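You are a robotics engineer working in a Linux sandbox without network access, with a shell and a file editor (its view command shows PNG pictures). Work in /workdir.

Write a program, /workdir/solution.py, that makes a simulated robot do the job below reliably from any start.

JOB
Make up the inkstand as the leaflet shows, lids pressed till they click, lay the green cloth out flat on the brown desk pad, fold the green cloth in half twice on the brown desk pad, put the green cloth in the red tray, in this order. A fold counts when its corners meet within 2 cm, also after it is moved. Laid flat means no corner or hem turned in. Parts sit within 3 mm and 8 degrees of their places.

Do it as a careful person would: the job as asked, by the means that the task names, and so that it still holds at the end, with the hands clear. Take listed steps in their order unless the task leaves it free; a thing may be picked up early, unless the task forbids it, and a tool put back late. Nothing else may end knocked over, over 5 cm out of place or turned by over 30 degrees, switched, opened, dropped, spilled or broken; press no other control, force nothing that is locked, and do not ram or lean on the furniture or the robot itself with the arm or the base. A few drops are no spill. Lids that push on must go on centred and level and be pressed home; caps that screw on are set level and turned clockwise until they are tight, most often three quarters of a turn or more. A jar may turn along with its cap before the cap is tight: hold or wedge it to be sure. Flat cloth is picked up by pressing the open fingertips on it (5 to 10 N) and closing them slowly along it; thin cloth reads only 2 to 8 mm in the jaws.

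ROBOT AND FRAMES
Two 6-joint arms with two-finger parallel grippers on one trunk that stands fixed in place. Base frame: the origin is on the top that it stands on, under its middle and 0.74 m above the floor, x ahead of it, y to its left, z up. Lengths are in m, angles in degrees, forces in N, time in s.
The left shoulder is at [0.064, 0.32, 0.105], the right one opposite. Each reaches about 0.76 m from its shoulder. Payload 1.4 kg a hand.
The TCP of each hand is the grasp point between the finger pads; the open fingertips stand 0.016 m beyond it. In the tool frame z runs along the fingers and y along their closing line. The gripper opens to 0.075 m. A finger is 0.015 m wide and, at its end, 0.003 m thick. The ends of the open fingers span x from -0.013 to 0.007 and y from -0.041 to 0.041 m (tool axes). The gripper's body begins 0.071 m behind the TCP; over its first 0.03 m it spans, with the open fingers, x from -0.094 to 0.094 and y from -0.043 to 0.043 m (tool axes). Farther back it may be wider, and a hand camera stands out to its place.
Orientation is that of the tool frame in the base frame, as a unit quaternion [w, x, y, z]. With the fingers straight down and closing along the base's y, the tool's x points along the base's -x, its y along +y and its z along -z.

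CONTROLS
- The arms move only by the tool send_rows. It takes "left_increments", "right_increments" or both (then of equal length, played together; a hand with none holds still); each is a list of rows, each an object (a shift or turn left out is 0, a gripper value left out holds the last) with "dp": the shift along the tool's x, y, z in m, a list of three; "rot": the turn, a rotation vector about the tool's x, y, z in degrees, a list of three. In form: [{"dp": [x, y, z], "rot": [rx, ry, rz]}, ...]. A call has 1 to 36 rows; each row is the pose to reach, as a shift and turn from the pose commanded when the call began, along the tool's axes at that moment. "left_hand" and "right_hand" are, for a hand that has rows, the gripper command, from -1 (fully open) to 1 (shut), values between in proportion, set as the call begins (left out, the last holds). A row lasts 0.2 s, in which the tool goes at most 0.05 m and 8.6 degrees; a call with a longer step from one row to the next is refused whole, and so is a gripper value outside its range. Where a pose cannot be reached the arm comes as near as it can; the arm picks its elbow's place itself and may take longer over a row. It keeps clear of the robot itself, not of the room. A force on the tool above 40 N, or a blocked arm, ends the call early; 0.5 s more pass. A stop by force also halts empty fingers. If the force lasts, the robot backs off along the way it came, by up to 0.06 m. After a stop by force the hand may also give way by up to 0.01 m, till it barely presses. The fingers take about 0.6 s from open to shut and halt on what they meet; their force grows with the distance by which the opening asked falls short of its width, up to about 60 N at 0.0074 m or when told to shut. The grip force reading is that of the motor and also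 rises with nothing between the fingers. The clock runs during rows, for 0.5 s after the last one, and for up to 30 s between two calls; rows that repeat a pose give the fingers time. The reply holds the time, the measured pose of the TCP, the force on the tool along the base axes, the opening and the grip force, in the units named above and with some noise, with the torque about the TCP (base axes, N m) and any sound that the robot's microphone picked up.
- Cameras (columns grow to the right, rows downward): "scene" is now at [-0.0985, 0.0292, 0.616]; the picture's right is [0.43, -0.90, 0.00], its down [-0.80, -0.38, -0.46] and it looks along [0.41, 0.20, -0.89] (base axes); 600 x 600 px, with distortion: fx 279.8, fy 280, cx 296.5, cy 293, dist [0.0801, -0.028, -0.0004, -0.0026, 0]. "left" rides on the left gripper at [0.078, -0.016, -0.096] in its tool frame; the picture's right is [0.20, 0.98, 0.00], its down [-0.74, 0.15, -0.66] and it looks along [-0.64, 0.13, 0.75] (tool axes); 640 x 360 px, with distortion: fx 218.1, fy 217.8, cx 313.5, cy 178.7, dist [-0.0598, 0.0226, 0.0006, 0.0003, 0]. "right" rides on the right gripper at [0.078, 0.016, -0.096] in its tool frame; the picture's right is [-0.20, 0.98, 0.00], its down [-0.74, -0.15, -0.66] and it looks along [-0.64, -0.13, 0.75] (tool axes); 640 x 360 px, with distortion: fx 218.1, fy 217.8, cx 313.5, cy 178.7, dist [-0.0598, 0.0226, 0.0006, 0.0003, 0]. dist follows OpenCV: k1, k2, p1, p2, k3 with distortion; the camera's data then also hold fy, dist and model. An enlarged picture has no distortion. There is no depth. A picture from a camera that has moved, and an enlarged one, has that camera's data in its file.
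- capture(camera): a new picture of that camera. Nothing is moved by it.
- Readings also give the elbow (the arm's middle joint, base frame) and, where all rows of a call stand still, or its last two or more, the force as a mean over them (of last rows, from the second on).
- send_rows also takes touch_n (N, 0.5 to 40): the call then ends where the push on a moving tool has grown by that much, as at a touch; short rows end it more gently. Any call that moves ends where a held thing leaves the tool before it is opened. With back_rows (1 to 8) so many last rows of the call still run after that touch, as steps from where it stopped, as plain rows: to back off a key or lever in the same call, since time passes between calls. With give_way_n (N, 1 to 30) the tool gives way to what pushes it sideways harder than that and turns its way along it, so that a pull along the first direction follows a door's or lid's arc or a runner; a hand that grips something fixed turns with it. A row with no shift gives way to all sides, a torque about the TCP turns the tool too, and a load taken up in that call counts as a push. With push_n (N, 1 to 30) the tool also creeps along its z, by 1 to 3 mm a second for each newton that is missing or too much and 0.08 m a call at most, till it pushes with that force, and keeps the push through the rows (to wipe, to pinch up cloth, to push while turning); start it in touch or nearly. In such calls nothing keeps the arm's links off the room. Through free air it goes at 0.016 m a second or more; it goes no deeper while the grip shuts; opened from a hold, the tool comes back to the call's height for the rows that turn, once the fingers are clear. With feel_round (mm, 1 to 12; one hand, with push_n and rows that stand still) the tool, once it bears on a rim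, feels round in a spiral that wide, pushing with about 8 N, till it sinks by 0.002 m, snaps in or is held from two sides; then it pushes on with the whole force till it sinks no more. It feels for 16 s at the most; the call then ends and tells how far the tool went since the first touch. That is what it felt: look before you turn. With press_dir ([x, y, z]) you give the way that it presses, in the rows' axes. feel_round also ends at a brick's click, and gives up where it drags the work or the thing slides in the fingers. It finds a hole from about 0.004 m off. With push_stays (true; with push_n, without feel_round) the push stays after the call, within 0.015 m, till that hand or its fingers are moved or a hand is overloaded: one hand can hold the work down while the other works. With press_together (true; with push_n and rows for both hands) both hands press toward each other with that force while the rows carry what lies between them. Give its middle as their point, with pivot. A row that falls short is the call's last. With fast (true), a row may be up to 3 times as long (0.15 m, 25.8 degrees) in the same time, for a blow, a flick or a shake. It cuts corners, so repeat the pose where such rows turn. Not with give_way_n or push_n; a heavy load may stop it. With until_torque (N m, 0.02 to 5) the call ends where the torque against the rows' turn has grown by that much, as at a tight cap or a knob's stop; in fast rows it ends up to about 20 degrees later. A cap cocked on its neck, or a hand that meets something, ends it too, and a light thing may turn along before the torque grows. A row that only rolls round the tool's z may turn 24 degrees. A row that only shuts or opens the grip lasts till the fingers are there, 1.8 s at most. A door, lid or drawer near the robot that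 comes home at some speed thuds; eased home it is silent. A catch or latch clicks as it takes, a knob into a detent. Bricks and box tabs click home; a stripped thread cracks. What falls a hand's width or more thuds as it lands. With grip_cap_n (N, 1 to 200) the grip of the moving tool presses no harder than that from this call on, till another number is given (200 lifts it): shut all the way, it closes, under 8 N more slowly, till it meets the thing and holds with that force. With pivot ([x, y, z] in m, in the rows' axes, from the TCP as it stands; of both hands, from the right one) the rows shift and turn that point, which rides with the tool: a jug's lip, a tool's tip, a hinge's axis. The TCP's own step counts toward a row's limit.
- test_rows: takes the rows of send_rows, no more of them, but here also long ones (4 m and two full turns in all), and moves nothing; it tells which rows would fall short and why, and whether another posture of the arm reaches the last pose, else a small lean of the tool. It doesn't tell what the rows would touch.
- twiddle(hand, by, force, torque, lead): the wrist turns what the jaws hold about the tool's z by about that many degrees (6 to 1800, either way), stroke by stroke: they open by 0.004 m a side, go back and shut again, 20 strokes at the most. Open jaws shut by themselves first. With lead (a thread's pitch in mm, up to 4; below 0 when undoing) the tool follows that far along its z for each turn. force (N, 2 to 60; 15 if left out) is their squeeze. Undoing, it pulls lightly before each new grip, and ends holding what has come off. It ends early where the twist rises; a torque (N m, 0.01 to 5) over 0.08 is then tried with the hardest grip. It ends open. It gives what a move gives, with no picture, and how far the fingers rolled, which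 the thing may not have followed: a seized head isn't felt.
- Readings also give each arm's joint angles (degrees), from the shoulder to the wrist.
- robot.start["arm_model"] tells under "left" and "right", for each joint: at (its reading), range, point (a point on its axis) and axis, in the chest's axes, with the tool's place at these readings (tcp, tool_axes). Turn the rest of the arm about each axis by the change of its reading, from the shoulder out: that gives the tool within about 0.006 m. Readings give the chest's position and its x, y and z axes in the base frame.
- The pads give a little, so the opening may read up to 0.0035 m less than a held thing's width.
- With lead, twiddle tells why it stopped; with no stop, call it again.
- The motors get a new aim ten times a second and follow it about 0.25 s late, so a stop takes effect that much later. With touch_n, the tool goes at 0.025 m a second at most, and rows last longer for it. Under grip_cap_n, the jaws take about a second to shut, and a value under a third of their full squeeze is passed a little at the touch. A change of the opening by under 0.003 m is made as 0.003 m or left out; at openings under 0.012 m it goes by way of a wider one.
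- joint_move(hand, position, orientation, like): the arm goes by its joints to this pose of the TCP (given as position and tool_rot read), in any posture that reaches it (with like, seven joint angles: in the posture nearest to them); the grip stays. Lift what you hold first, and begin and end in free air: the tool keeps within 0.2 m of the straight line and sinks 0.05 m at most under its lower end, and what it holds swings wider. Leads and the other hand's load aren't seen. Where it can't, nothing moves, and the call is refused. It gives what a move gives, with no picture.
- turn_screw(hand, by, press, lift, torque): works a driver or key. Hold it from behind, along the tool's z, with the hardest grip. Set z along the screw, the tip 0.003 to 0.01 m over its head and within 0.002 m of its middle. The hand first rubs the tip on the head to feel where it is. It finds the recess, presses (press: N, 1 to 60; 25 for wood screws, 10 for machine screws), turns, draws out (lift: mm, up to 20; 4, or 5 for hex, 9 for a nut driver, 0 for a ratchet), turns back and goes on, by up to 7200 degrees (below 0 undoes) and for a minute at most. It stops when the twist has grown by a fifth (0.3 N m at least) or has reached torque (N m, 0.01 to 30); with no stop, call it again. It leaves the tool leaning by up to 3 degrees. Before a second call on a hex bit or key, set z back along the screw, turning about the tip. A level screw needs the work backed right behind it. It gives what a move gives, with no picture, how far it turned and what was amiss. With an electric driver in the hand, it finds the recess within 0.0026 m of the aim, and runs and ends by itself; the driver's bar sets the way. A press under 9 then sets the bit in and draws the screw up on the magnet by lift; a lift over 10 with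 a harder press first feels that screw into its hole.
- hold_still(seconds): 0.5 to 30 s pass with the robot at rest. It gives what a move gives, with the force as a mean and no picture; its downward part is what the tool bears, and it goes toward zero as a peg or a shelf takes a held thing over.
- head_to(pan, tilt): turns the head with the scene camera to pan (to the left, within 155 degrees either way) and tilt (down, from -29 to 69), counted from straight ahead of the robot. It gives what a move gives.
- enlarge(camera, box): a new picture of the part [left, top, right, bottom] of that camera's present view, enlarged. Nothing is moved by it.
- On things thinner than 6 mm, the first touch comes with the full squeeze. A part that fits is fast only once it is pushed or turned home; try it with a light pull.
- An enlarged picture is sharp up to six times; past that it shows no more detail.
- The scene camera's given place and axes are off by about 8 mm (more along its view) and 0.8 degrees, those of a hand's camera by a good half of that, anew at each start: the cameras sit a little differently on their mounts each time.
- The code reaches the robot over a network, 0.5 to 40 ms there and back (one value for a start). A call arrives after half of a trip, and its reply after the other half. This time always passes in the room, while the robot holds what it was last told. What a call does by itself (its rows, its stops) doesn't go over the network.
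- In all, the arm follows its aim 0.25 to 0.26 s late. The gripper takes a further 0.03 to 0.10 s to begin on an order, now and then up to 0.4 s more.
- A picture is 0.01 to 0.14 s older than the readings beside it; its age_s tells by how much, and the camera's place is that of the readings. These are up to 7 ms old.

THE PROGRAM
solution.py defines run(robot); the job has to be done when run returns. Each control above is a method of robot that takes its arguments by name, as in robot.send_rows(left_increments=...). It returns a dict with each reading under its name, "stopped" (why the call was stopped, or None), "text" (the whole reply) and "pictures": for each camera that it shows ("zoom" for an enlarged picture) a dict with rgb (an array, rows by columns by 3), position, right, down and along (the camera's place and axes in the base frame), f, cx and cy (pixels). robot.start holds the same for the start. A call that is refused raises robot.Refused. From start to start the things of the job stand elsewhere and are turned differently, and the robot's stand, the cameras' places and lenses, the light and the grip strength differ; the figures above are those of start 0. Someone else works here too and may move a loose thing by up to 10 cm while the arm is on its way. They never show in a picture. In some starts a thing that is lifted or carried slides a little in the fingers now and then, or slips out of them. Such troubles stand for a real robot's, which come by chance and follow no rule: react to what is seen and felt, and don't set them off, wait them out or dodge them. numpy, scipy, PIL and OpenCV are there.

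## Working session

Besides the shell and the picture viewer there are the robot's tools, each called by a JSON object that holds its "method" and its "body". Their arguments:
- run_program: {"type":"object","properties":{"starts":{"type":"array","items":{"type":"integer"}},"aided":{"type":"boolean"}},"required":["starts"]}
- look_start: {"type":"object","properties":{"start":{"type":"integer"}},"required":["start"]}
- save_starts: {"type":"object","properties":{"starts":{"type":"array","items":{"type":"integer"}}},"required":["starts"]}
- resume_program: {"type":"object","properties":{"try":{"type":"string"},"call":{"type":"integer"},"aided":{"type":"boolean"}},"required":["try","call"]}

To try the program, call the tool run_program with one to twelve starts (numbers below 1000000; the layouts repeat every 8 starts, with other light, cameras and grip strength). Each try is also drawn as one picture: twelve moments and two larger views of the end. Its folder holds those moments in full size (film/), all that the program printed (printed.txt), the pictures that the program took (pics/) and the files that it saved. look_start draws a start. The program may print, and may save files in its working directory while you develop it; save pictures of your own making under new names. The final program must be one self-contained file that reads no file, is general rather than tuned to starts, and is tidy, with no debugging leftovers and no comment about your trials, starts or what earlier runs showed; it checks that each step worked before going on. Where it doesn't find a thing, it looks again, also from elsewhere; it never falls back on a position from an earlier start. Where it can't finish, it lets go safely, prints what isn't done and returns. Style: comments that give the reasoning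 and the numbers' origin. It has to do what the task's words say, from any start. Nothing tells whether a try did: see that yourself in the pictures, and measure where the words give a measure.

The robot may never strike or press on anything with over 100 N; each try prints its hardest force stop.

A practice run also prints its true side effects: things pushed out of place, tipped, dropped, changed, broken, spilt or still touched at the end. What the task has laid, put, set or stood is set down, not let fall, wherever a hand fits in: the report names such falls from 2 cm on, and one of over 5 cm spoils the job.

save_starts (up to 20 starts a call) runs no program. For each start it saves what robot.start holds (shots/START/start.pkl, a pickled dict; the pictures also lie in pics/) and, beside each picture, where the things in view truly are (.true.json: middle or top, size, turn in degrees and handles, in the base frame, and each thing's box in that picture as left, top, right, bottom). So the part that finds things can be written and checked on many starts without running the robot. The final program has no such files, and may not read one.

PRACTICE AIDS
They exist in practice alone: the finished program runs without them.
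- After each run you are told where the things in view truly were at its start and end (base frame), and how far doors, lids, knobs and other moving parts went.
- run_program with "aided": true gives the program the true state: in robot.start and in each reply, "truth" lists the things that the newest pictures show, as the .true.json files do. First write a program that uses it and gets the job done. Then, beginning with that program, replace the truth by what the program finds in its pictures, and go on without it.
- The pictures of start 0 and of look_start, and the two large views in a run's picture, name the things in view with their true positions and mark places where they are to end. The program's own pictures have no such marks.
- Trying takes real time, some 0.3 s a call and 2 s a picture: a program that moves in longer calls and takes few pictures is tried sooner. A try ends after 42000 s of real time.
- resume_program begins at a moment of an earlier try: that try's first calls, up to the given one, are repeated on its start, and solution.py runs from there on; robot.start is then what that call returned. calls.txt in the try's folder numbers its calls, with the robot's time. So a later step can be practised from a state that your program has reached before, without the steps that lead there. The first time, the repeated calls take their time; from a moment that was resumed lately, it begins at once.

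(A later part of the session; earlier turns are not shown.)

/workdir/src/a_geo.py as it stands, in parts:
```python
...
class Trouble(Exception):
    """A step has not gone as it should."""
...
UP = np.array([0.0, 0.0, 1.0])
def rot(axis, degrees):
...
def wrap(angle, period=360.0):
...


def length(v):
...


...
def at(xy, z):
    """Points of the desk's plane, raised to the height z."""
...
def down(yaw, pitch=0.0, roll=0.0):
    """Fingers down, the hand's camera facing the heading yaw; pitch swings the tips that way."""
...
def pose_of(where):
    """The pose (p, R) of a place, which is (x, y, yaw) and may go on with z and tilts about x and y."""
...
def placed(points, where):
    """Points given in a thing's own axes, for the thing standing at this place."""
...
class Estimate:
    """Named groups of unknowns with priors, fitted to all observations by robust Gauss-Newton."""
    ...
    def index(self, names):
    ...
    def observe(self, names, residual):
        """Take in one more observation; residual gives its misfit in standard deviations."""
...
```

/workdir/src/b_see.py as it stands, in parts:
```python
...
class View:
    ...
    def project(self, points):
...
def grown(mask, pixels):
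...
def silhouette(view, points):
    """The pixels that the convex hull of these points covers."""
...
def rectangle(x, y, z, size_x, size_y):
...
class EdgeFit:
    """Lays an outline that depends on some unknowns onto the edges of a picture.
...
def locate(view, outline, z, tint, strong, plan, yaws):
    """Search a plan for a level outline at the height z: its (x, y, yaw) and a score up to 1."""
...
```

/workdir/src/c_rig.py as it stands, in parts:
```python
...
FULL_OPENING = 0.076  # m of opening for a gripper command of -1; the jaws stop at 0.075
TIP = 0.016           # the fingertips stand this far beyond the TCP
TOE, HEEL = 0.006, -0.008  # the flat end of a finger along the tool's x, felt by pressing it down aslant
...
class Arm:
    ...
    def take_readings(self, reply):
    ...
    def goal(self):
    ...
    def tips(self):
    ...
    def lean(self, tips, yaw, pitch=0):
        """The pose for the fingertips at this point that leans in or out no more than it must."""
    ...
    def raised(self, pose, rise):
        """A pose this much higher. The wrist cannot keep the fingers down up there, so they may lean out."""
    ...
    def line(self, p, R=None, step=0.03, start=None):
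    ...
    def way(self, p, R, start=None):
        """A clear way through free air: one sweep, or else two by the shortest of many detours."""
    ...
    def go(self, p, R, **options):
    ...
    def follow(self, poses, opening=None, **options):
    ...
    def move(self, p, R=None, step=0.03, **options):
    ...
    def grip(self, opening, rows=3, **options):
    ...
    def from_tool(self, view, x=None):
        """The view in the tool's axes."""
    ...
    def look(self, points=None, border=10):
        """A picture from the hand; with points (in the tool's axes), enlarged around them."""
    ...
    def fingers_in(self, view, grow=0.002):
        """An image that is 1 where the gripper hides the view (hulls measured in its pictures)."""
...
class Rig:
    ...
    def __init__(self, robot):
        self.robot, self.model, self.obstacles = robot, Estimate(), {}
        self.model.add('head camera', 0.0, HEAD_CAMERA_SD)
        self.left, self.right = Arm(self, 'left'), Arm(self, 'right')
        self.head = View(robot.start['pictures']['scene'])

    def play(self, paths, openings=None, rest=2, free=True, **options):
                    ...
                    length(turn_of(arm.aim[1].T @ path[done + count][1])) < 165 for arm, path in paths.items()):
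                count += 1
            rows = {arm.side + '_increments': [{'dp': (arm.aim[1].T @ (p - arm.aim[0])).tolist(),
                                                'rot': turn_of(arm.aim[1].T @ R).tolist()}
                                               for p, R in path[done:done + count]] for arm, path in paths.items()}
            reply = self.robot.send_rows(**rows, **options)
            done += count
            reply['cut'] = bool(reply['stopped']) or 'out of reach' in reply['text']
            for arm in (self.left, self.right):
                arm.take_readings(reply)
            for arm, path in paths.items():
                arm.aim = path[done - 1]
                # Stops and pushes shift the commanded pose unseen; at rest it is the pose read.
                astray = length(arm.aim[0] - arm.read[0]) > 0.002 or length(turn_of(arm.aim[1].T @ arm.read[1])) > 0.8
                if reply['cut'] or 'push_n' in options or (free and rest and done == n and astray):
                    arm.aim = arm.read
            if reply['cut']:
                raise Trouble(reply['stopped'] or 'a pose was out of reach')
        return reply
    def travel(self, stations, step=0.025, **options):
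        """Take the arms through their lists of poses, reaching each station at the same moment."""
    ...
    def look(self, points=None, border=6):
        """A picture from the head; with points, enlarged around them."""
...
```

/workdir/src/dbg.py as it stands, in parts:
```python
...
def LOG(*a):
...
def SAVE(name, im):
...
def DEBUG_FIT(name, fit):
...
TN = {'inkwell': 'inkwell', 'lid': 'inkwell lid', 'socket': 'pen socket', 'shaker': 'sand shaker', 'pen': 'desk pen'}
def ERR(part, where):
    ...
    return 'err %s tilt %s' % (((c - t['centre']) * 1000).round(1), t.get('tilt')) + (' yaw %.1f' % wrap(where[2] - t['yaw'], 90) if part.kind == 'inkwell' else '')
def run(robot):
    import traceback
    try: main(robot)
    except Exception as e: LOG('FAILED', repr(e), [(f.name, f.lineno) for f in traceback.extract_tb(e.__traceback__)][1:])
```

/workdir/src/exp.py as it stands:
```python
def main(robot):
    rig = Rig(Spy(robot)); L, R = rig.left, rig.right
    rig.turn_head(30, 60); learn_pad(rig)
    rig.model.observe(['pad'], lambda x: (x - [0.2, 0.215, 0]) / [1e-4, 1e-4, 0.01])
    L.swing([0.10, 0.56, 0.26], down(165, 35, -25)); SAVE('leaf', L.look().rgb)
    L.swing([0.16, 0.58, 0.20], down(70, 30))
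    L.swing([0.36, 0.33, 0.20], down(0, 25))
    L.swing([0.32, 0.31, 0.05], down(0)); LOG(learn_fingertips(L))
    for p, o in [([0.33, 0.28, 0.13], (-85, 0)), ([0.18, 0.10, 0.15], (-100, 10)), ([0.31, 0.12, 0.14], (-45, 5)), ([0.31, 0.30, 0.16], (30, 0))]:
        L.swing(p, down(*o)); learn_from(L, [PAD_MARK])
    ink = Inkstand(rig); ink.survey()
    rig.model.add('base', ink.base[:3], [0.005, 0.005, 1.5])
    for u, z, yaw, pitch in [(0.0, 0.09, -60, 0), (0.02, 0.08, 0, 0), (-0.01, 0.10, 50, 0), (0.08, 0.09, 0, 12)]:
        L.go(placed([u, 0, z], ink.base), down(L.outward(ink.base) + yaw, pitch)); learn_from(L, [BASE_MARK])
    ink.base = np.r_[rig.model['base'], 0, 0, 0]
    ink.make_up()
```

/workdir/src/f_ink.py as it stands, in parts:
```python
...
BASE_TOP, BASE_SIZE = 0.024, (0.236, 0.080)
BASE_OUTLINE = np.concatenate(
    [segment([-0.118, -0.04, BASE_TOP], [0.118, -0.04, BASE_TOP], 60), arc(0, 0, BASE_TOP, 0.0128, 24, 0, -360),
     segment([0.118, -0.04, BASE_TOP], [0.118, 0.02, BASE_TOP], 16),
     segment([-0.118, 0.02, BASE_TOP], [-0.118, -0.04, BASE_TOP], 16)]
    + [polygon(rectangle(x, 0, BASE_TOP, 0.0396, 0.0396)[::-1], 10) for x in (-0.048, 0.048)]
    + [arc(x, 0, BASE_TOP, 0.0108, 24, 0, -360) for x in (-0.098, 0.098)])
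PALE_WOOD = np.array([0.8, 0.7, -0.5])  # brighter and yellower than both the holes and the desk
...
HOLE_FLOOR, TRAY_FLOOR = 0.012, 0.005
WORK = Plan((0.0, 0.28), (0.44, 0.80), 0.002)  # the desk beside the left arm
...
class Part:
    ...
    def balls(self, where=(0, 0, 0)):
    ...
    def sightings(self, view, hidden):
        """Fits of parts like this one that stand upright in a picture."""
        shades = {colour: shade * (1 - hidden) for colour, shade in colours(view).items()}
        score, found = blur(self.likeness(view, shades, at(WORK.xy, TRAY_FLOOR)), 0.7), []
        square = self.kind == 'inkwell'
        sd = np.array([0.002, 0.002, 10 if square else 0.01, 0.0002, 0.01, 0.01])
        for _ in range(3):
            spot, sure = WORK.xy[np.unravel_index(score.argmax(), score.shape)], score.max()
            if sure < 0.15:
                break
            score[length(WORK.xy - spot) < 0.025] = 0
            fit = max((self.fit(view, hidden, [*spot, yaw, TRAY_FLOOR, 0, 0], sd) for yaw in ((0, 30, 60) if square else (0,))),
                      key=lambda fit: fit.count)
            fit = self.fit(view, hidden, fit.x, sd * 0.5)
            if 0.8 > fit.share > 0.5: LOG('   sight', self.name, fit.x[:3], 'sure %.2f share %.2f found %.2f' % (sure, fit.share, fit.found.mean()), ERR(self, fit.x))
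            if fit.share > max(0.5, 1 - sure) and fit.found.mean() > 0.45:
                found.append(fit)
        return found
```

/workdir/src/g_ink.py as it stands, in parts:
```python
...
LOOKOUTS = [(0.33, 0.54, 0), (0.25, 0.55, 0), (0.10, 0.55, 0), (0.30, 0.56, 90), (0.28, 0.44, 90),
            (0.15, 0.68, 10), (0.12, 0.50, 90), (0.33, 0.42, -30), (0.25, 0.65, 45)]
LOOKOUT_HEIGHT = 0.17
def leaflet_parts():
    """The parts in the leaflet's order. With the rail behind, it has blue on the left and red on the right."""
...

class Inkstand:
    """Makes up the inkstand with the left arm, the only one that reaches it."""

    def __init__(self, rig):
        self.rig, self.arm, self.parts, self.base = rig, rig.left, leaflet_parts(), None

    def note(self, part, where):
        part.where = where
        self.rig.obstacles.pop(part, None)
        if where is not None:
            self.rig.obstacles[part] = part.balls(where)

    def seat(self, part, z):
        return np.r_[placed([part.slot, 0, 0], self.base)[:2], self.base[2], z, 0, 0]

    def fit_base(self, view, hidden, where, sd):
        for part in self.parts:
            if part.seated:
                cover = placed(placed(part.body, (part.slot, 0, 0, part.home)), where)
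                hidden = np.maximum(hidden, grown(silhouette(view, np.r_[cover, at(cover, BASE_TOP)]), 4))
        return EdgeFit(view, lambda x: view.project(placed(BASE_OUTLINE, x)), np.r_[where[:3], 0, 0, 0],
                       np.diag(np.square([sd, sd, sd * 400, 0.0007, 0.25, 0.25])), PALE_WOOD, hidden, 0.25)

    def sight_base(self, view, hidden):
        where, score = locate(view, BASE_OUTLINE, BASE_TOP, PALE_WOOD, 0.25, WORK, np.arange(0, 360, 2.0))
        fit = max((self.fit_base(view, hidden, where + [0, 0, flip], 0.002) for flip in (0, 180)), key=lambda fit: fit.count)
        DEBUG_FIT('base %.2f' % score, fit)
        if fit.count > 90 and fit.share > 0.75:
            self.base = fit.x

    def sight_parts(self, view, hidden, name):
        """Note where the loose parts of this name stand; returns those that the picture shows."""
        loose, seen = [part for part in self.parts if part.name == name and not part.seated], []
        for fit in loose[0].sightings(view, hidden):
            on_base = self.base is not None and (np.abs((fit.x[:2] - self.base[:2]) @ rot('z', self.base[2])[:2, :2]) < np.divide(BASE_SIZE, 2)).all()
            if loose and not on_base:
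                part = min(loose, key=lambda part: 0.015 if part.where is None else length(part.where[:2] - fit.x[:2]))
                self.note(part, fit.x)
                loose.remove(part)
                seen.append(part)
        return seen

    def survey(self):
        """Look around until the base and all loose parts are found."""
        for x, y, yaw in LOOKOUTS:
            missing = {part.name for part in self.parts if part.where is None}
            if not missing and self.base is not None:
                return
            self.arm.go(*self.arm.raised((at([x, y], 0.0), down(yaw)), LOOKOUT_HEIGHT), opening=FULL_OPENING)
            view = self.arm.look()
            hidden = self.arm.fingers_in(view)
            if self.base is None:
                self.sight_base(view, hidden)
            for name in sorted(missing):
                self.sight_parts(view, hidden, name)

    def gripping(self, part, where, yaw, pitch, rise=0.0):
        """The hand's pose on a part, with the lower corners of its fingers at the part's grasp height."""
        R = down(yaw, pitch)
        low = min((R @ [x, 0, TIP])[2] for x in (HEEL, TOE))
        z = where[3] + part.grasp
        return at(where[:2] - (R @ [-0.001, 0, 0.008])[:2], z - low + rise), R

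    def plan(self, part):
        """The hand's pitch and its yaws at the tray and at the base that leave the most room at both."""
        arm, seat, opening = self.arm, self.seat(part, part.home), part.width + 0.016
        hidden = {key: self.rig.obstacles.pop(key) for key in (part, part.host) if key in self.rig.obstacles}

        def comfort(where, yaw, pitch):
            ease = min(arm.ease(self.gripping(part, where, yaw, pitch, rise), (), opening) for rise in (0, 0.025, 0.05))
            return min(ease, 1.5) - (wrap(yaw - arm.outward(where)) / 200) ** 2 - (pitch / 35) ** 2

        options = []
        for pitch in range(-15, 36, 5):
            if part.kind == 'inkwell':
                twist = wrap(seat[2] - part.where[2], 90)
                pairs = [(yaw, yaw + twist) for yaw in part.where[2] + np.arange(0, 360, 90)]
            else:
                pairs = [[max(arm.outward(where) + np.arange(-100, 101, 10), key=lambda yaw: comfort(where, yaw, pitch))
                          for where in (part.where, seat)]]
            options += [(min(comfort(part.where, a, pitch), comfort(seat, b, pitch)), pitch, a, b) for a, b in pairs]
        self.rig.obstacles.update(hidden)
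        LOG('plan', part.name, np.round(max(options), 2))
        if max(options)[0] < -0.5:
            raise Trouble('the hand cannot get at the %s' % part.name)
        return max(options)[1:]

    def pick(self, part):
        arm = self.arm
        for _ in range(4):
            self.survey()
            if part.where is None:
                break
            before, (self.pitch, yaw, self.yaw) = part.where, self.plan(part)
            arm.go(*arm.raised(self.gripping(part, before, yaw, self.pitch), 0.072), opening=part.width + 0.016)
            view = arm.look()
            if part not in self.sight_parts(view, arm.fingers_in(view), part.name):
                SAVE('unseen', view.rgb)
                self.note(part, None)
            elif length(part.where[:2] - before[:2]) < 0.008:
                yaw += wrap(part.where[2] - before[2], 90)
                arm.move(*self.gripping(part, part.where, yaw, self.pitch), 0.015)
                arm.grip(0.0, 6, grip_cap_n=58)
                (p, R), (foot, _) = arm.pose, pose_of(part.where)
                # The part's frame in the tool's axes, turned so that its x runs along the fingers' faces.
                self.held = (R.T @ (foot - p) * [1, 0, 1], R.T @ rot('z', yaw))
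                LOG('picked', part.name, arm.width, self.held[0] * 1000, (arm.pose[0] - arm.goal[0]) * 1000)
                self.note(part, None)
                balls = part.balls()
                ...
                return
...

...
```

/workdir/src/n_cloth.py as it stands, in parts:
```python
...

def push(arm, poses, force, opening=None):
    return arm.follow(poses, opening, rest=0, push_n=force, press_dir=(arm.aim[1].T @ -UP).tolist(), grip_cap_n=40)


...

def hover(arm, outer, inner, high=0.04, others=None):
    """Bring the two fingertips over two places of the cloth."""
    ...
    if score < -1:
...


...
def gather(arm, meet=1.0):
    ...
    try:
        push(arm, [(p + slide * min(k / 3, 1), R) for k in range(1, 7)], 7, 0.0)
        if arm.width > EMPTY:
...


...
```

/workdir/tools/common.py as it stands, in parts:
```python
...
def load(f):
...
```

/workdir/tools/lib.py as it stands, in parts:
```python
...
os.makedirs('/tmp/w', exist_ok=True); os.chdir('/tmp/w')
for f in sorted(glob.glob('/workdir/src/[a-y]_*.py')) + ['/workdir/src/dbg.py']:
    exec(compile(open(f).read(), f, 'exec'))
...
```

```bash
cd /workdir && cp src/g_ink.py /tmp/g_ink_old.py && python3 - <<'EOF'
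import re
s = open('src/g_ink.py').read()
head = s[:s.index('class Inkstand:')]
gripping = s[s.index('    def gripping(self'):s.index('    def pick(self')]
new = head + '''class Inkstand:
    """Makes up the inkstand with the left arm, the only one that reaches it."""

    def __init__(self, rig):
        self.rig, self.arm, self.parts = rig, rig.left, leaflet_parts()
        self.base = self.carried = None

    def note(self, part, where):
        part.where = where
        self.rig.obstacles.pop(part, None)
        if where is not None:
            self.rig.obstacles[part] = part.balls(where)

    def note_base(self, where):
        self.base = where
        for part in self.parts:
            if part.seated:
                self.note(part, self.seat(part, part.home))

    def seat(self, part, z):
        return np.r_[placed([part.slot, 0, 0], self.base)[:2], self.base[2], z, 0, 0]

    def bulk(self):
        """Points around the carried part, in the tool's axes."""
        part = self.carried
        return np.r_[at(part.body, 0), part.body, [[0, 0, part.height]]] @ self.held[1].T + self.held[0]

    def behind_hand(self, view):
        hidden = self.arm.fingers_in(view)
        if self.carried:
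            hidden = np.maximum(hidden, grown(silhouette(self.arm.from_tool(view), self.bulk()), 4))
        return hidden

    def fit_base(self, view, where, sd):
        hidden = self.behind_hand(view)
        for part in self.parts:
            if part.seated:
                cover = placed(placed(part.body, (part.slot, 0, 0, part.home)), where)
                hidden = np.maximum(hidden, grown(silhouette(view, np.r_[cover, at(cover, BASE_TOP)]), 4))
        return EdgeFit(view, lambda x: view.project(placed(BASE_OUTLINE, x)), np.r_[where[:3], 0, 0, 0],
                       np.diag(np.square([sd, sd, sd * 400, 0.0007, 0.25, 0.25])), PALE_WOOD, hidden, 0.25)

    def sight_base(self, view):
        where, score = locate(view, BASE_OUTLINE, BASE_TOP, PALE_WOOD, 0.25, WORK, np.arange(0, 360, 2.0))
        fit = max((self.fit_base(view, where + [0, 0, flip], 0.002) for flip in (0, 180)), key=lambda fit: fit.count)
        DEBUG_FIT('base %.2f' % score, fit)
        if fit.count > 80 and fit.share > 0.75:
            self.note_base(fit.x)

    def sight_parts(self, view, name):
        """Note where the loose parts of this name stand; returns those that the picture shows."""
        loose, seen = [part for part in self.parts if part.name == name and not part.seated], []
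        for fit in loose[0].sightings(view, self.behind_hand(view)):
            on_base = self.base is not None and (
                np.abs((fit.x[:2] - self.base[:2]) @ rot('z', self.base[2])[:2, :2]) < np.divide(BASE_SIZE, 2)).all()
            if loose and not on_base:
                part = min(loose, key=lambda part: 0.015 if part.where is None else length(part.where[:2] - fit.x[:2]))
                self.note(part, fit.x)
                loose.remove(part)
                seen.append(part)
        return seen

    def survey(self, wanted=()):
        """Look around until the base and the wanted parts are found."""
        for lookout in LOOKOUTS + [None]:
            missing = sorted({part.name for part in wanted if part.where is None})
            if not missing and self.base is not None:
                return
            if lookout is None:
                raise Trouble('the %s is not to be found' % (missing + ['base'])[0])
            self.arm.go(*self.arm.raised((at(lookout, 0.0), down(lookout[2])), LOOKOUT_HEIGHT),
                        opening=None if self.carried else FULL_OPENING)
            view = self.arm.look()
            if self.base is None:
                self.sight_base(view)
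            for name in missing:
                self.sight_parts(view, name)
            if len(wanted) == 1: SAVE('survey', view.rgb); LOG('survey', lookout, TRUE(wanted[0]))

''' + gripping + '''    def grasp(self, part, yaw):
        """Come down on a part, grip it and lift it."""
        arm = self.arm
        arm.move(*self.gripping(part, part.where, yaw, self.pitch), 0.015)
        arm.grip(0.0, 6, grip_cap_n=58)
        self.origin = part.where
        self.note(part, None)
        LOG('picked', part.name, arm.width, ERR(part, self.origin))
        if not -0.0045 < arm.width - part.width < 0.002:  # the pads give by up to 3.5 mm
            raise Trouble('the fingers have missed the %s' % part.name)
        # The part's frame in the tool's axes, turned so that its x runs along the fingers' faces.
        (p, R), balls = arm.pose, part.balls()
        self.carried, self.held = part, (R.T @ (pose_of(self.origin)[0] - p) * [1, 0, 1], R.T @ rot('z', yaw))
        arm.load = np.c_[balls[:, :3] @ self.held[1].T + self.held[0], balls[:, 3]]
        self.rise()

    def rise(self):
        self.rig.travel({self.arm: [self.arm.raised(self.arm.goal, rise) for rise in (0.04, 0.072)]}, 0.015)

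    def release(self, part):
        arm = self.arm
        arm.follow([(arm.goal[0] + UP * 0.002, arm.goal[1])] * 4, part.width + 0.012, rest=0)
        self.carried, arm.load = None, arm.load[:0]
        self.rise()

    def pick(self, part):
        """Fetch a loose part. It may have been moved meanwhile, so it is sighted again from just above."""
        arm = self.arm
        for _ in range(4):
            self.survey([part])
            before, (self.pitch, yaw, self.yaw) = part.where, self.plan(part)
            arm.go(*arm.raised(self.gripping(part, before, yaw, self.pitch), 0.072), opening=part.width + 0.016)
            view = arm.look()
            if part not in self.sight_parts(view, part.name):
                SAVE('unseen', view.rgb); LOG('unseen', TRUE(part))
                self.note(part, None)
            elif length(part.where[:2] - before[:2]) < 0.008:
                return self.grasp(part, yaw + wrap(part.where[2] - before[2], 90))
        raise Trouble('the %s is not where it was seen' % part.name)

    def bearing(self, part, foot):
        """The hand's pose that holds the part upright with its foot at this point."""
        yaw = self.base[2] + 90 * round((self.yaw - self.base[2]) / 90) if part.kind == 'inkwell' else self.yaw
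        R = rot('z', yaw) @ self.held[1].T
        return foot - R @ self.held[0], R

    def foot(self):
        p, R = self.arm.pose
        return p + R @ self.held[0]

    def measure_held(self, part, view):
        """See how the part sits in the fingers. If it is not as it was gripped, it has slid along them."""
        local, hidden = self.arm.from_tool(view), self.arm.fingers_in(view, 0.001)
        fit, slid = (part.fit(local, hidden, np.zeros(6), sd, self.held) for sd in
                     ([0.0015, 0.0005, 0.5, 0.0015, 0.2, 0.3], [0.003, 0.0005, 0.5, 0.006, 0.2, 3.0]))
        LOG('held', (fit.x * [1000, 1000, 1, 1000, 1, 1]).round(1), '%.2f %.2f' % (fit.share, slid.share), fit.count, slid.count, ERR(part, np.r_[self.foot()[:2], 0, self.foot()[2]]))
        if slid.count > 1.3 * fit.count and slid.share > 0.6:
            fit = slid
            DEBUG_FIT('slid', fit); LOG('SLID', (fit.x * [1000, 1000, 1, 1000, 1, 1]).round(1))
        if fit.share > 0.5:
            shift, twist = pose_of(fit.x)
            self.held = (self.held[0] + self.held[1] @ shift, self.held[1] @ twist)
        else: DEBUG_FIT('badheld', fit)

    def come_over(self, part):
        """Carry the part to above its seat, making sure that the base is still there."""
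        arm = self.arm
        for _ in range(3):
            self.survey()
            arm.go(*arm.raised(self.bearing(part, at(self.seat(part, 0), 0)), 0.08))
            fit = self.fit_base(arm.look(), self.base, 0.002)
            if fit.count >= 20 and fit.share > 0.7:
                return self.note_base(fit.x)
            DEBUG_FIT('nobase', fit)
            self.base = None
        raise Trouble('the base is not where it was seen')

    def take_aim(self, part):
        """Measure the held part and its seat in one picture, so that the arm's errors drop out."""
        arm, (p, R), seat = self.arm, self.arm.pose, self.seat(part, part.entry)
        view = arm.look(np.r_[self.bulk(), (placed(rectangle(0, 0, 0, 0.05, 0.05), seat) - p) @ R], 4)
        self.measure_held(part, view)
        if part.host:
            fit = part.host.fit(view, self.behind_hand(view), self.seat(part, HOLE_FLOOR),
                                [0.001, 0.001, 0.7, 0.0005, 0.2, 0.2])
            entry = placed([0, 0, part.entry - HOLE_FLOOR], fit.x)
        else:
            fit = self.fit_base(view, self.base, 0.001)
            entry = placed([part.slot, 0, part.entry], fit.x)
        if fit.share < 0.6: DEBUG_FIT('badseat', fit)
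        return (entry if fit.share > 0.6 else pose_of(seat)[0]), view.p

    def steer(self, part, points):
        """Lead the part's foot through points, making up for what the joints' friction holds back."""
        extra = np.zeros(3)
        for point in points:
            self.arm.move(*self.bearing(part, point + extra), 0.004, free=False)
            extra[:2] += 0.8 * (point - self.foot())[:2]

    def insert(self, part):
        """Put the carried part into its seat; it counts as in when it has sunk by half of the way."""
        arm, early = self.arm, 0.0
        for _ in range(3):
            arm.move(*self.bearing(part, at(self.seat(part, 0), part.entry + 0.02)), 0.015)
            entry, eye = self.take_aim(part)
            # One picture leaves open how far off things are. Meeting the rim too early or late tells it.
            aim = entry + early * (eye - entry) / (eye - entry)[2]
            self.steer(part, [aim + rise * UP for rise in (0.010, 0.005, 0.002)])
            press(arm, 8, 7)
            rim, enough = self.foot()[2], aim[2] - (part.entry - part.home) / 2
            LOG('  push', ((self.foot() - aim) * 1000).round(1))
            if rim > enough:
                arm.look(); LOG('  RIM', TRUE(part, True), 'yaw %.0f' % self.yaw)
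                try:
                    arm.follow([arm.goal] * 7, rest=0, push_n=8, feel_round=4, press_dir=(arm.aim[1].T @ -UP).tolist())
                except Trouble:  # it also stops on finding the hole
                    if arm.width < part.width / 2:
                        raise
                press(arm, 8, 7)
                LOG('  feel', ((self.foot() - aim) * 1000).round(1))
                enough = rim - (part.entry - part.home) / 2
            if self.foot()[2] < enough:
                return
            early = np.clip(rim - entry[2], -0.003, 0.008)
        raise Trouble('the %s does not go in' % part.name)

    def click(self, part):
        """Press a lid home: first as it is held, and should the fingers slide, with their tips on its top."""
        arm, rig = self.arm, self.rig
        top = self.foot() + part.height * UP
        for _ in range(3):
            if not rig.clicked:
                push(arm, [arm.goal] * 6, 30)
        LOG('  lid', rig.clicked, ((self.foot() - top + part.height * UP) * 1000).round(1))
        self.release(part)
        if not rig.clicked:
            R = arm.lean(top, self.yaw)[1]
            arm.move(top + 0.01 * UP - R @ [(TOE + HEEL) / 2, 0, TIP], R, 0.012, opening=0.0)
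            press(arm, 8)
            for _ in range(3):
                if not rig.clicked:
                    push(arm, [arm.goal] * 6, 30)
            LOG('  top', rig.clicked, ((arm.tips - top) * 1000).round(1))
            self.rise()

    def place(self, part):
        arm = self.arm
        self.come_over(part)
        self.rig.clicked = False
        self.insert(part)
        where = np.r_[self.foot()[:2], self.base[2], part.home, 0, 0]
        if part.kind == 'lid':
            self.click(part)
        else:
            self.release(part)
        view = arm.look()
        fit = part.fit(view, arm.fingers_in(view), where, [0.0012, 0.0012, 1, 0.003, 1.5, 1.5])
        if fit.share < 0.5: DEBUG_FIT('after', fit)
        part.seated = True
        self.note_base(self.base)
        LOG('placed', part.name, 'share %.2f z %.4f' % (fit.share, fit.x[3]), fit.x[4:].round(), TRUE(part, True))

    def back_off(self, part):
        """After a mishap, stand a part that is still held where it came from, and take the hand up."""
        arm = self.arm
        if self.carried and arm.width > part.width / 2:
            if self.foot()[2] < 0.07:
                self.rise()
            R = rot('z', self.first_yaw) @ self.held[1].T
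            pose = (pose_of(self.origin)[0] + 0.004 * UP - R @ self.held[0], R)
            arm.go(*arm.raised(pose, 0.07))
            arm.move(*pose, 0.012)
            press(arm, 5)
        if arm.tips[2] < 0.09:
            self.release(part)
        self.carried, arm.load = None, arm.load[:0]

    def make_up(self):
        for part in self.parts:
            for _ in range(5):
                try:
                    self.pick(part)
                    self.place(part)
                    break
                except Trouble as trouble:
                    SAVE('trouble', self.arm.look().rgb)
                    LOG('TROUBLE', trouble, self.arm.width, self.arm.tips, TRUE(part))
                    self.back_off(part)
                    if 'not to be found' in str(trouble): break
'''
new = new.replace("        self.origin = part.where\n", "        self.origin, self.first_yaw = part.where, yaw\n")
open('src/g_ink.py', 'w').write(new)

s = open('src/c_rig.py').read()
s = s.replace("""            for arm in (self.left, self.right):
                arm.take_readings(reply)
""", """            self.clicked |= any(sound in line for line in reply['text'].splitlines() if line.startswith('heard')
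                                for sound in ('snap', 'click'))
            for arm in (self.left, self.right):
                arm.take_readings(reply)
""")
s = s.replace("        self.robot, self.model, self.obstacles = robot, Estimate(), {}\n", "        self.robot, self.model, self.obstacles, self.clicked = robot, Estimate(), {}, False\n")
s += '''

def push(arm, poses, force, opening=None, **options):
    return arm.follow(poses, opening, rest=0, push_n=force, press_dir=(arm.aim[1].T @ -UP).tolist(), **options)


def press(arm, force, rows=4):
    """Creep down until the hand bears with this force; it goes on pressing afterwards."""
    for _ in range(6):
        before = arm.tips[2]
        push(arm, [arm.goal] * rows, force)
        if before - arm.tips[2] < 0.0015:
            return
'''
open('src/c_rig.py', 'w').write(s)
s = open('src/n_cloth.py').read()
s = s[:s.index('def push(arm')] + s[s.index('def hover(arm'):]
s = s.replace("for k in range(1, 7)], 7, 0.0)", "for k in range(1, 7)], 7, 0.0, grip_cap_n=40)")
open('src/n_cloth.py', 'w').write(s)
s = open('src/g_ink.py').read()
s = s.replace("arm.follow([arm.goal] * 7, rest=0, push_n=8, feel_round=4, press_dir=(arm.aim[1].T @ -UP).tolist())", "push(arm, [arm.goal] * 7, 8, feel_round=4)")
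open('src/g_ink.py', 'w').write(s)
s = open('src/f_ink.py').read()
s = s.replace("if 0.8 > fit.share > 0.5: LOG(", "if 0.7 > fit.share > 0.5: LOG(")
open('src/f_ink.py', 'w').write(s)
s = open('src/dbg.py').read()
s = s.replace("def run(robot):", '''def TRUE(part, seat=False):
    ts = TRUTH.get(TN[part.kind])
    if not ts: return ''
    if not seat: return [(t['centre'], t.get('tilt')) for t in ts]
    b = TRUTH['inkstand base'][0]
    cs = [placed([k * part.slot, 0, part.home + part.height / 2], [*b['centre'][:2], b['yaw']]) for k in (1, -1)]
    t, c = min(((t, cs[0]) for t in ts), key=lambda u: length(u[0]['centre'] - u[1]))
    return 'off %s tilt %s' % (((t['centre'] - c) * 1000).round(), t.get('tilt'))
def run(robot):''')
open('src/dbg.py', 'w').write(s)
s = open('src/exp.py').read()
s = s.replace("    rig.model.observe(['pad'], lambda x: (x - [0.2, 0.215, 0]) / [1e-4, 1e-4, 0.01])\n", "    rig.model.observe(['pad'], lambda x: (x - [0.2, 0.215, 0]) / [1e-4, 1e-4, 0.01])\n").replace("ink.survey()", "ink.survey(ink.parts)")
open('src/exp.py', 'w').write(s)
EOF
grep -h "heard" runs/047_start3/log.txt | head -3; tools/b.sh && echo ok
```

```text
[84 130s]    >> send_rows ['heard: snap']
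[100 154s]    >> send_rows ['heard: snap']
ok
```

{"method": "run_program", "body": {"starts": [0,1,2,3,4,5,6,7], "aided": true}}

```text
start 0: the program ran to its end; ended at 337 s after 218 calls; force stops 0; side effects: none; picture: runs/049_start0/film.png
truly, at the start (base frame, m): inkstand base middle [0.11, 0.538, 0.015], turned 94.0 degrees; inkwell middle [0.278, 0.631, 0.027], turned 97.0 degrees; pen socket middle [0.375, 0.525, 0.022], turned 92.0 degrees; desk pen middle [0.355, 0.474, 0.066], turned 92.0 degrees; inkwell middle [0.35, 0.634, 0.027], turned 88.0 degrees; pen socket middle [0.259, 0.522, 0.022], turned 92.0 degrees; desk pen middle [0.283, 0.471, 0.066], turned 92.0 degrees; sand shaker middle [0.317, 0.524, 0.028], turned 92.0 degrees; inkwell lid middle [0.351, 0.574, 0.015], turned 92.0 degrees; inkwell lid middle [0.279, 0.571, 0.015], turned 92.0 degrees; green cloth middle [0.185, 0.217, 0.025], its own corners [[0.276, 0.157, 0.006], [0.256, 0.236, 0.001], [0.128, 0.3, 0.001], [0.152, 0.144, 0.001]], 18% lying open; brown desk pad top [0.2, 0.215, 0.0], turned 90.0 degrees; red tray inside top [0.235, -0.137, 0.005], turned 90.0 degrees; inkstand leaflet middle [-0.139, 0.569, 0.133], turned 78.0 degrees; red tray middle [0.235, -0.137, 0.011], turned 90.0 degrees; inkstand parts tray middle [0.316, 0.558, 0.019], turned 92.0 degrees
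truly, at the end (base frame, m): inkstand base middle [0.11, 0.538, 0.015], turned 94.0 degrees; inkwell middle [0.114, 0.49, 0.034], turned 94.0 degrees; pen socket middle [0.104, 0.636, 0.029], turned 96.0 degrees; desk pen middle [0.117, 0.441, 0.079], turned 147.0 degrees; inkwell middle [0.107, 0.586, 0.034], turned 94.0 degrees; pen socket middle [0.116, 0.441, 0.029], turned 112.0 degrees; desk pen middle [0.106, 0.634, 0.079], turned 136.0 degrees; sand shaker middle [0.285, 0.535, 0.017], turned 73.0 degrees; inkwell lid middle [0.114, 0.49, 0.056], turned 163.0 degrees; inkwell lid middle [0.107, 0.586, 0.056], turned 162.0 degrees; green cloth middle [0.185, 0.217, 0.025], its own corners [[0.276, 0.157, 0.006], [0.256, 0.236, 0.001], [0.128, 0.3, 0.001], [0.152, 0.144, 0.001]], 18% lying open; brown desk pad top [0.2, 0.215, 0.0], turned 90.0 degrees; red tray inside top [0.235, -0.137, 0.005], turned 90.0 degrees; red tray middle [0.235, -0.137, 0.011], turned 90.0 degrees; inkstand parts tray middle [0.316, 0.558, 0.019], turned 92.0 degrees; inkstand leaflet middle [-0.139, 0.569, 0.133], turned 78.0 degrees

start 1: the program ran to its end; ended at 614 s after 419 calls; force stops 0; side effects: none; picture: runs/049_start1/film.png
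truly, at the start (base frame, m): inkstand base middle [0.113, 0.559, 0.015], turned 86.0 degrees; inkwell middle [0.294, 0.633, 0.027], turned 88.0 degrees; pen socket middle [0.374, 0.513, 0.022], turned 83.0 degrees; desk pen middle [0.346, 0.465, 0.066], turned 83.0 degrees; inkwell middle [0.366, 0.624, 0.027], turned 79.0 degrees; pen socket middle [0.26, 0.527, 0.022], turned 83.0 degrees; desk pen middle [0.273, 0.477, 0.066], turned 82.0 degrees; sand shaker middle [0.317, 0.52, 0.028], turned 83.0 degrees; inkwell lid middle [0.358, 0.564, 0.015], turned 83.0 degrees; inkwell lid middle [0.287, 0.573, 0.015], turned 83.0 degrees; green cloth middle [0.185, 0.217, 0.025], its own corners [[0.276, 0.157, 0.006], [0.256, 0.236, 0.001], [0.128, 0.3, 0.001], [0.152, 0.144, 0.001]], 18% lying open; brown desk pad top [0.2, 0.215, 0.0], turned 90.0 degrees; red tray inside top [0.264, -0.156, 0.005], turned 95.0 degrees; red tray middle [0.264, -0.156, 0.011], turned 95.0 degrees; inkstand parts tray middle [0.321, 0.554, 0.019], turned 83.0 degrees; inkstand leaflet middle [-0.153, 0.447, 0.133], turned 82.0 degrees
truly, at the end (base frame, m): inkstand base middle [0.113, 0.559, 0.015], turned 86.0 degrees; inkwell middle [0.11, 0.511, 0.034], turned 86.0 degrees; pen socket middle [0.12, 0.658, 0.029], turned 102.0 degrees; desk pen middle [0.107, 0.463, 0.079], turned 137.0 degrees; inkwell middle [0.116, 0.607, 0.034], turned 86.0 degrees; pen socket middle [0.107, 0.461, 0.029], turned 118.0 degrees; desk pen middle [0.272, 0.476, 0.066], turned 83.0 degrees; sand shaker middle [0.113, 0.56, 0.035], turned 101.0 degrees; inkwell lid middle [0.11, 0.511, 0.056], turned 109.0 degrees; inkwell lid middle [0.116, 0.607, 0.056], turned 153.0 degrees; green cloth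 middle [0.185, 0.217, 0.025], its own corners [[0.276, 0.157, 0.006], [0.256, 0.236, 0.001], [0.128, 0.3, 0.001], [0.152, 0.144, 0.001]], 18% lying open; brown desk pad top [0.2, 0.215, 0.0], turned 90.0 degrees; red tray inside top [0.264, -0.156, 0.005], turned 95.0 degrees; red tray middle [0.264, -0.156, 0.011], turned 95.0 degrees; inkstand leaflet middle [-0.153, 0.447, 0.133], turned 82.0 degrees; inkstand parts tray middle [0.321, 0.554, 0.019], turned 83.0 degrees

start 2: the program ran to its end; ended at 361 s after 214 calls; force stops 0; side effects: none; picture: runs/049_start2/film.png
truly, at the start (base frame, m): inkstand base middle [0.108, 0.549, 0.015], turned 91.0 degrees; inkwell middle [0.267, 0.623, 0.027], turned 97.0 degrees; pen socket middle [0.364, 0.516, 0.022], turned 92.0 degrees; desk pen middle [0.344, 0.465, 0.066], turned 92.0 degrees; inkwell middle [0.339, 0.625, 0.027], turned 88.0 degrees; pen socket middle [0.249, 0.513, 0.022], turned 92.0 degrees; desk pen middle [0.272, 0.463, 0.066], turned 92.0 degrees; sand shaker middle [0.307, 0.515, 0.028], turned 92.0 degrees; inkwell lid middle [0.341, 0.565, 0.015], turned 92.0 degrees; inkwell lid middle [0.269, 0.563, 0.015], turned 92.0 degrees; green cloth middle [0.185, 0.217, 0.025], its own corners [[0.276, 0.157, 0.006], [0.256, 0.236, 0.001], [0.128, 0.3, 0.001], [0.152, 0.144, 0.001]], 18% lying open; brown desk pad top [0.2, 0.215, 0.0], turned 90.0 degrees; red tray inside top [0.275, -0.128, 0.005], turned 69.0 degrees; red tray middle [0.275, -0.128, 0.011], turned 69.0 degrees; inkstand leaflet middle [-0.145, 0.495, 0.133], turned 89.0 degrees; inkstand parts tray middle [0.306, 0.549, 0.019], turned 92.0 degrees
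truly, at the end (base frame, m): inkstand base middle [0.053, 0.547, 0.015], turned 91.0 degrees; inkwell middle [0.054, 0.499, 0.034], turned 91.0 degrees; pen socket middle [0.051, 0.645, 0.029], turned 117.0 degrees; desk pen middle [0.056, 0.448, 0.079], turned 173.0 degrees; inkwell middle [0.053, 0.594, 0.034], turned 91.0 degrees; pen socket middle [0.055, 0.449, 0.029], turned 145.0 degrees; desk pen middle [0.051, 0.643, 0.079], turned 146.0 degrees; sand shaker middle [0.054, 0.546, 0.035], turned 102.0 degrees; inkwell lid middle [0.053, 0.594, 0.056], turned 133.0 degrees; inkwell lid middle [0.054, 0.499, 0.056], turned 136.0 degrees; green cloth middle [0.185, 0.217, 0.025], its own corners [[0.276, 0.157, 0.006], [0.256, 0.236, 0.001], [0.128, 0.3, 0.001], [0.152, 0.144, 0.001]], 18% lying open; brown desk pad top [0.2, 0.215, 0.0], turned 90.0 degrees; red tray inside top [0.275, -0.128, 0.005], turned 69.0 degrees; inkstand leaflet middle [-0.145, 0.495, 0.133], turned 89.0 degrees; red tray middle [0.275, -0.128, 0.011], turned 69.0 degrees; inkstand parts tray middle [0.305, 0.55, 0.019], turned 91.0 degrees

start 3: the program ran to its end; ended at 342 s after 216 calls; force stops 0; side effects: none; picture: runs/049_start3/film.png
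truly, at the start (base frame, m): inkstand base middle [0.092, 0.551, 0.015], turned 105.0 degrees; inkwell middle [0.281, 0.644, 0.027], turned 92.0 degrees; pen socket middle [0.368, 0.53, 0.022], turned 87.0 degrees; desk pen middle [0.344, 0.481, 0.066], turned 87.0 degrees; inkwell middle [0.353, 0.64, 0.027], turned 83.0 degrees; pen socket middle [0.253, 0.537, 0.022], turned 87.0 degrees; desk pen middle [0.272, 0.485, 0.066], turned 87.0 degrees; sand shaker middle [0.311, 0.534, 0.028], turned 87.0 degrees; inkwell lid middle [0.349, 0.581, 0.015], turned 87.0 degrees; inkwell lid middle [0.278, 0.584, 0.015], turned 87.0 degrees; green cloth middle [0.185, 0.217, 0.025], its own corners [[0.276, 0.157, 0.006], [0.256, 0.236, 0.001], [0.128, 0.3, 0.001], [0.152, 0.144, 0.001]], 18% lying open; brown desk pad top [0.2, 0.215, 0.0], turned 90.0 degrees; red tray inside top [0.245, -0.132, 0.005], turned 84.0 degrees; inkstand parts tray middle [0.313, 0.568, 0.019], turned 87.0 degrees; red tray middle [0.245, -0.132, 0.011], turned 84.0 degrees; inkstand leaflet middle [-0.14, 0.514, 0.133], turned 88.0 degrees
truly, at the end (base frame, m): inkstand base middle [0.132, 0.612, 0.015], turned 106.0 degrees; inkwell middle [0.145, 0.567, 0.034], turned 106.0 degrees; pen socket middle [0.105, 0.707, 0.029], turned 119.0 degrees; desk pen middle [0.159, 0.518, 0.079], turned 122.0 degrees; inkwell middle [0.118, 0.659, 0.034], turned 106.0 degrees; pen socket middle [0.16, 0.518, 0.029], turned 130.0 degrees; desk pen middle [0.105, 0.704, 0.079], turned 129.0 degrees; sand shaker middle [0.133, 0.612, 0.035], turned 101.0 degrees; inkwell lid middle [0.118, 0.659, 0.056], turned 174.0 degrees; inkwell lid middle [0.145, 0.567, 0.056], turned 147.0 degrees;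 green cloth middle [0.185, 0.217, 0.025], its own corners [[0.276, 0.157, 0.006], [0.256, 0.236, 0.001], [0.128, 0.3, 0.001], [0.152, 0.144, 0.001]], 18% lying open; brown desk pad top [0.2, 0.215, 0.0], turned 90.0 degrees; red tray inside top [0.245, -0.132, 0.005], turned 84.0 degrees; inkstand parts tray middle [0.313, 0.568, 0.019], turned 87.0 degrees; red tray middle [0.245, -0.132, 0.011], turned 84.0 degrees; inkstand leaflet middle [-0.14, 0.514, 0.133], turned 88.0 degrees

start 4: the program ran to its end; ended at 290 s after 193 calls; force stops 0; side effects: none; picture: runs/049_start4/film.png
truly, at the start (base frame, m): inkstand base middle [0.097, 0.565, 0.015], turned 79.0 degrees; inkwell middle [0.264, 0.61, 0.027], turned 95.0 degrees; pen socket middle [0.358, 0.501, 0.022], turned 90.0 degrees; desk pen middle [0.336, 0.45, 0.066], turned 90.0 degrees; inkwell middle [0.336, 0.61, 0.027], turned 86.0 degrees; pen socket middle [0.242, 0.501, 0.022], turned 90.0 degrees; desk pen middle [0.264, 0.45, 0.066], turned 90.0 degrees; sand shaker middle [0.3, 0.501, 0.028], turned 90.0 degrees; inkwell lid middle [0.336, 0.55, 0.015], turned 90.0 degrees; inkwell lid middle [0.264, 0.55, 0.015], turned 90.0 degrees; green cloth middle [0.185, 0.217, 0.025], its own corners [[0.276, 0.157, 0.006], [0.256, 0.236, 0.001], [0.128, 0.3, 0.001], [0.152, 0.144, 0.001]], 18% lying open; brown desk pad top [0.2, 0.215, 0.0], turned 90.0 degrees; red tray inside top [0.287, -0.12, 0.005], turned 97.0 degrees; red tray middle [0.287, -0.12, 0.011], turned 97.0 degrees; inkstand leaflet middle [-0.144, 0.504, 0.133], turned 88.0 degrees; inkstand parts tray middle [0.3, 0.535, 0.019], turned 90.0 degrees
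truly, at the end (base frame, m): inkstand base middle [0.097, 0.565, 0.015], turned 79.0 degrees; inkwell middle [0.087, 0.517, 0.034], turned 80.0 degrees; pen socket middle [0.115, 0.661, 0.029], turned 88.0 degrees; desk pen middle [0.076, 0.47, 0.079], turned 156.0 degrees; inkwell middle [0.105, 0.612, 0.034], turned 79.0 degrees; pen socket middle [0.079, 0.468, 0.029], turned 119.0 degrees; desk pen middle [0.115, 0.661, 0.079], turned 135.0 degrees; sand shaker middle [0.097, 0.564, 0.035], turned 92.0 degrees; inkwell lid middle [0.105, 0.612, 0.056], turned 90.0 degrees; inkwell lid middle [0.087, 0.517, 0.056], turned 161.0 degrees; green cloth middle [0.185, 0.217, 0.025], its own corners [[0.276, 0.157, 0.006], [0.256, 0.236, 0.001], [0.128, 0.3, 0.001], [0.152, 0.144, 0.001]], 18% lying open; brown desk pad top [0.2, 0.215, 0.0], turned 90.0 degrees; red tray inside top [0.287, -0.12, 0.005], turned 97.0 degrees; inkstand leaflet middle [-0.144, 0.504, 0.133], turned 88.0 degrees; red tray middle [0.287, -0.12, 0.011], turned 97.0 degrees; inkstand parts tray middle [0.3, 0.535, 0.019], turned 90.0 degrees

start 5: the program ran to its end; ended at 291 s after 192 calls; force stops 0; side effects: none; picture: runs/049_start5/film.png
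truly, at the start (base frame, m): inkstand base middle [0.112, 0.537, 0.015], turned 93.0 degrees; inkwell middle [0.264, 0.61, 0.027], turned 95.0 degrees; pen socket middle [0.358, 0.501, 0.022], turned 90.0 degrees; desk pen middle [0.336, 0.45, 0.066], turned 90.0 degrees; inkwell middle [0.336, 0.61, 0.027], turned 86.0 degrees; pen socket middle [0.242, 0.501, 0.022], turned 90.0 degrees; desk pen middle [0.264, 0.45, 0.066], turned 90.0 degrees; sand shaker middle [0.3, 0.501, 0.028], turned 90.0 degrees; inkwell lid middle [0.336, 0.55, 0.015], turned 90.0 degrees; inkwell lid middle [0.264, 0.55, 0.015], turned 90.0 degrees; green cloth middle [0.185, 0.217, 0.025], its own corners [[0.276, 0.157, 0.006], [0.256, 0.236, 0.001], [0.128, 0.3, 0.001], [0.152, 0.144, 0.001]], 18% lying open; brown desk pad top [0.2, 0.215, 0.0], turned 90.0 degrees; red tray inside top [0.273, -0.152, 0.005], turned 83.0 degrees; inkstand parts tray middle [0.3, 0.535, 0.019], turned 90.0 degrees; red tray middle [0.273, -0.152, 0.011], turned 83.0 degrees; inkstand leaflet middle [-0.114, 0.584, 0.133], turned 88.0 degrees
truly, at the end (base frame, m): inkstand base middle [0.112, 0.537, 0.015], turned 93.0 degrees; inkwell middle [0.116, 0.489, 0.034], turned 93.0 degrees; pen socket middle [0.107, 0.636, 0.029], turned 89.0 degrees; desk pen middle [0.119, 0.44, 0.079], turned 160.0 degrees; inkwell middle [0.109, 0.585, 0.034], turned 93.0 degrees; pen socket middle [0.119, 0.44, 0.029], turned 130.0 degrees; desk pen middle [0.108, 0.636, 0.079], turned 135.0 degrees; sand shaker middle [0.113, 0.536, 0.035], turned 87.0 degrees; inkwell lid middle [0.109, 0.585, 0.056], turned 118.0 degrees; inkwell lid middle [0.116, 0.489, 0.056], turned 113.0 degrees; green cloth middle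 [0.185, 0.217, 0.025], its own corners [[0.276, 0.157, 0.006], [0.256, 0.236, 0.001], [0.128, 0.3, 0.001], [0.152, 0.144, 0.001]], 18% lying open; brown desk pad top [0.2, 0.215, 0.0], turned 90.0 degrees; red tray inside top [0.273, -0.152, 0.005], turned 83.0 degrees; red tray middle [0.273, -0.152, 0.011], turned 83.0 degrees; inkstand parts tray middle [0.3, 0.535, 0.019], turned 90.0 degrees; inkstand leaflet middle [-0.114, 0.584, 0.133], turned 88.0 degrees

start 6: the program ran to its end; ended at 296 s after 194 calls; force stops 0; side effects: none; picture: runs/049_start6/film.png
truly, at the start (base frame, m): inkstand base middle [0.123, 0.567, 0.015], turned 90.0 degrees; inkwell middle [0.281, 0.623, 0.027], turned 93.0 degrees; pen socket middle [0.371, 0.512, 0.022], turned 88.0 degrees; desk pen middle [0.348, 0.461, 0.066], turned 88.0 degrees; inkwell middle [0.353, 0.621, 0.027], turned 84.0 degrees; pen socket middle [0.256, 0.515, 0.022], turned 88.0 degrees; desk pen middle [0.276, 0.463, 0.066], turned 88.0 degrees; sand shaker middle [0.314, 0.513, 0.028], turned 88.0 degrees; inkwell lid middle [0.351, 0.561, 0.015], turned 88.0 degrees; inkwell lid middle [0.279, 0.563, 0.015], turned 88.0 degrees; green cloth middle [0.185, 0.217, 0.025], its own corners [[0.276, 0.157, 0.006], [0.256, 0.236, 0.001], [0.128, 0.3, 0.001], [0.152, 0.144, 0.001]], 18% lying open; brown desk pad top [0.2, 0.215, 0.0], turned 90.0 degrees; red tray inside top [0.269, -0.143, 0.005], turned 74.0 degrees; inkstand parts tray middle [0.315, 0.547, 0.019], turned 88.0 degrees; red tray middle [0.269, -0.143, 0.011], turned 74.0 degrees; inkstand leaflet middle [-0.158, 0.525, 0.133], turned 80.0 degrees
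truly, at the end (base frame, m): inkstand base middle [0.123, 0.567, 0.015], turned 90.0 degrees; inkwell middle [0.123, 0.518, 0.034], turned 90.0 degrees; pen socket middle [0.123, 0.665, 0.029], turned 83.0 degrees; desk pen middle [0.125, 0.468, 0.079], turned 129.0 degrees; inkwell middle [0.122, 0.615, 0.034], turned 90.0 degrees; pen socket middle [0.124, 0.469, 0.029], turned 105.0 degrees; desk pen middle [0.124, 0.666, 0.079], turned 132.0 degrees; sand shaker middle [0.124, 0.566, 0.035], turned 95.0 degrees; inkwell lid middle [0.123, 0.518, 0.056], turned 111.0 degrees; inkwell lid middle [0.122, 0.615, 0.056], turned 157.0 degrees; green cloth middle [0.185, 0.217, 0.025], its own corners [[0.276, 0.157, 0.006], [0.256, 0.236, 0.001], [0.128, 0.3, 0.001], [0.152, 0.144, 0.001]], 18% lying open; brown desk pad top [0.2, 0.215, 0.0], turned 90.0 degrees; red tray inside top [0.269, -0.143, 0.005], turned 74.0 degrees; red tray middle [0.269, -0.143, 0.011], turned 74.0 degrees; inkstand parts tray middle [0.315, 0.547, 0.019], turned 88.0 degrees; inkstand leaflet middle [-0.158, 0.525, 0.133], turned 80.0 degrees

start 7: the program ran to its end; ended at 299 s after 195 calls; force stops 0; side effects: none; picture: runs/049_start7/film.png
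truly, at the start (base frame, m): inkstand base middle [0.102, 0.561, 0.015], turned 79.0 degrees; inkwell middle [0.264, 0.61, 0.027], turned 95.0 degrees; pen socket middle [0.358, 0.501, 0.022], turned 90.0 degrees; desk pen middle [0.336, 0.45, 0.066], turned 90.0 degrees; inkwell middle [0.336, 0.61, 0.027], turned 86.0 degrees; pen socket middle [0.242, 0.501, 0.022], turned 90.0 degrees; desk pen middle [0.264, 0.45, 0.066], turned 90.0 degrees; sand shaker middle [0.3, 0.501, 0.028], turned 90.0 degrees; inkwell lid middle [0.336, 0.55, 0.015], turned 90.0 degrees; inkwell lid middle [0.264, 0.55, 0.015], turned 90.0 degrees; green cloth middle [0.185, 0.217, 0.025], its own corners [[0.276, 0.157, 0.006], [0.256, 0.236, 0.001], [0.128, 0.3, 0.001], [0.152, 0.144, 0.001]], 18% lying open; brown desk pad top [0.2, 0.215, 0.0], turned 90.0 degrees; red tray inside top [0.303, -0.144, 0.005], turned 93.0 degrees; red tray middle [0.303, -0.144, 0.011], turned 93.0 degrees; inkstand parts tray middle [0.3, 0.535, 0.019], turned 90.0 degrees; inkstand leaflet middle [-0.151, 0.446, 0.133], turned 94.0 degrees
truly, at the end (base frame, m): inkstand base middle [0.102, 0.561, 0.015], turned 79.0 degrees; inkwell middle [0.093, 0.514, 0.034], turned 78.0 degrees; pen socket middle [0.121, 0.658, 0.029], turned 86.0 degrees; desk pen middle [0.084, 0.467, 0.079], turned 151.0 degrees; inkwell middle [0.111, 0.608, 0.034], turned 79.0 degrees; pen socket middle [0.084, 0.465, 0.029], turned 125.0 degrees; desk pen middle [0.123, 0.657, 0.079], turned 134.0 degrees; sand shaker middle [0.102, 0.561, 0.035], turned 91.0 degrees; inkwell lid middle [0.111, 0.608, 0.056], turned 159.0 degrees; inkwell lid middle [0.093, 0.514, 0.056], turned 161.0 degrees; green cloth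 middle [0.185, 0.217, 0.025], its own corners [[0.276, 0.157, 0.006], [0.256, 0.236, 0.001], [0.128, 0.3, 0.001], [0.152, 0.144, 0.001]], 18% lying open; brown desk pad top [0.2, 0.215, 0.0], turned 90.0 degrees; red tray inside top [0.303, -0.144, 0.005], turned 93.0 degrees; red tray middle [0.303, -0.144, 0.011], turned 93.0 degrees; inkstand leaflet middle [-0.151, 0.446, 0.133], turned 94.0 degrees; inkstand parts tray middle [0.3, 0.535, 0.019], turned 90.0 degrees
```

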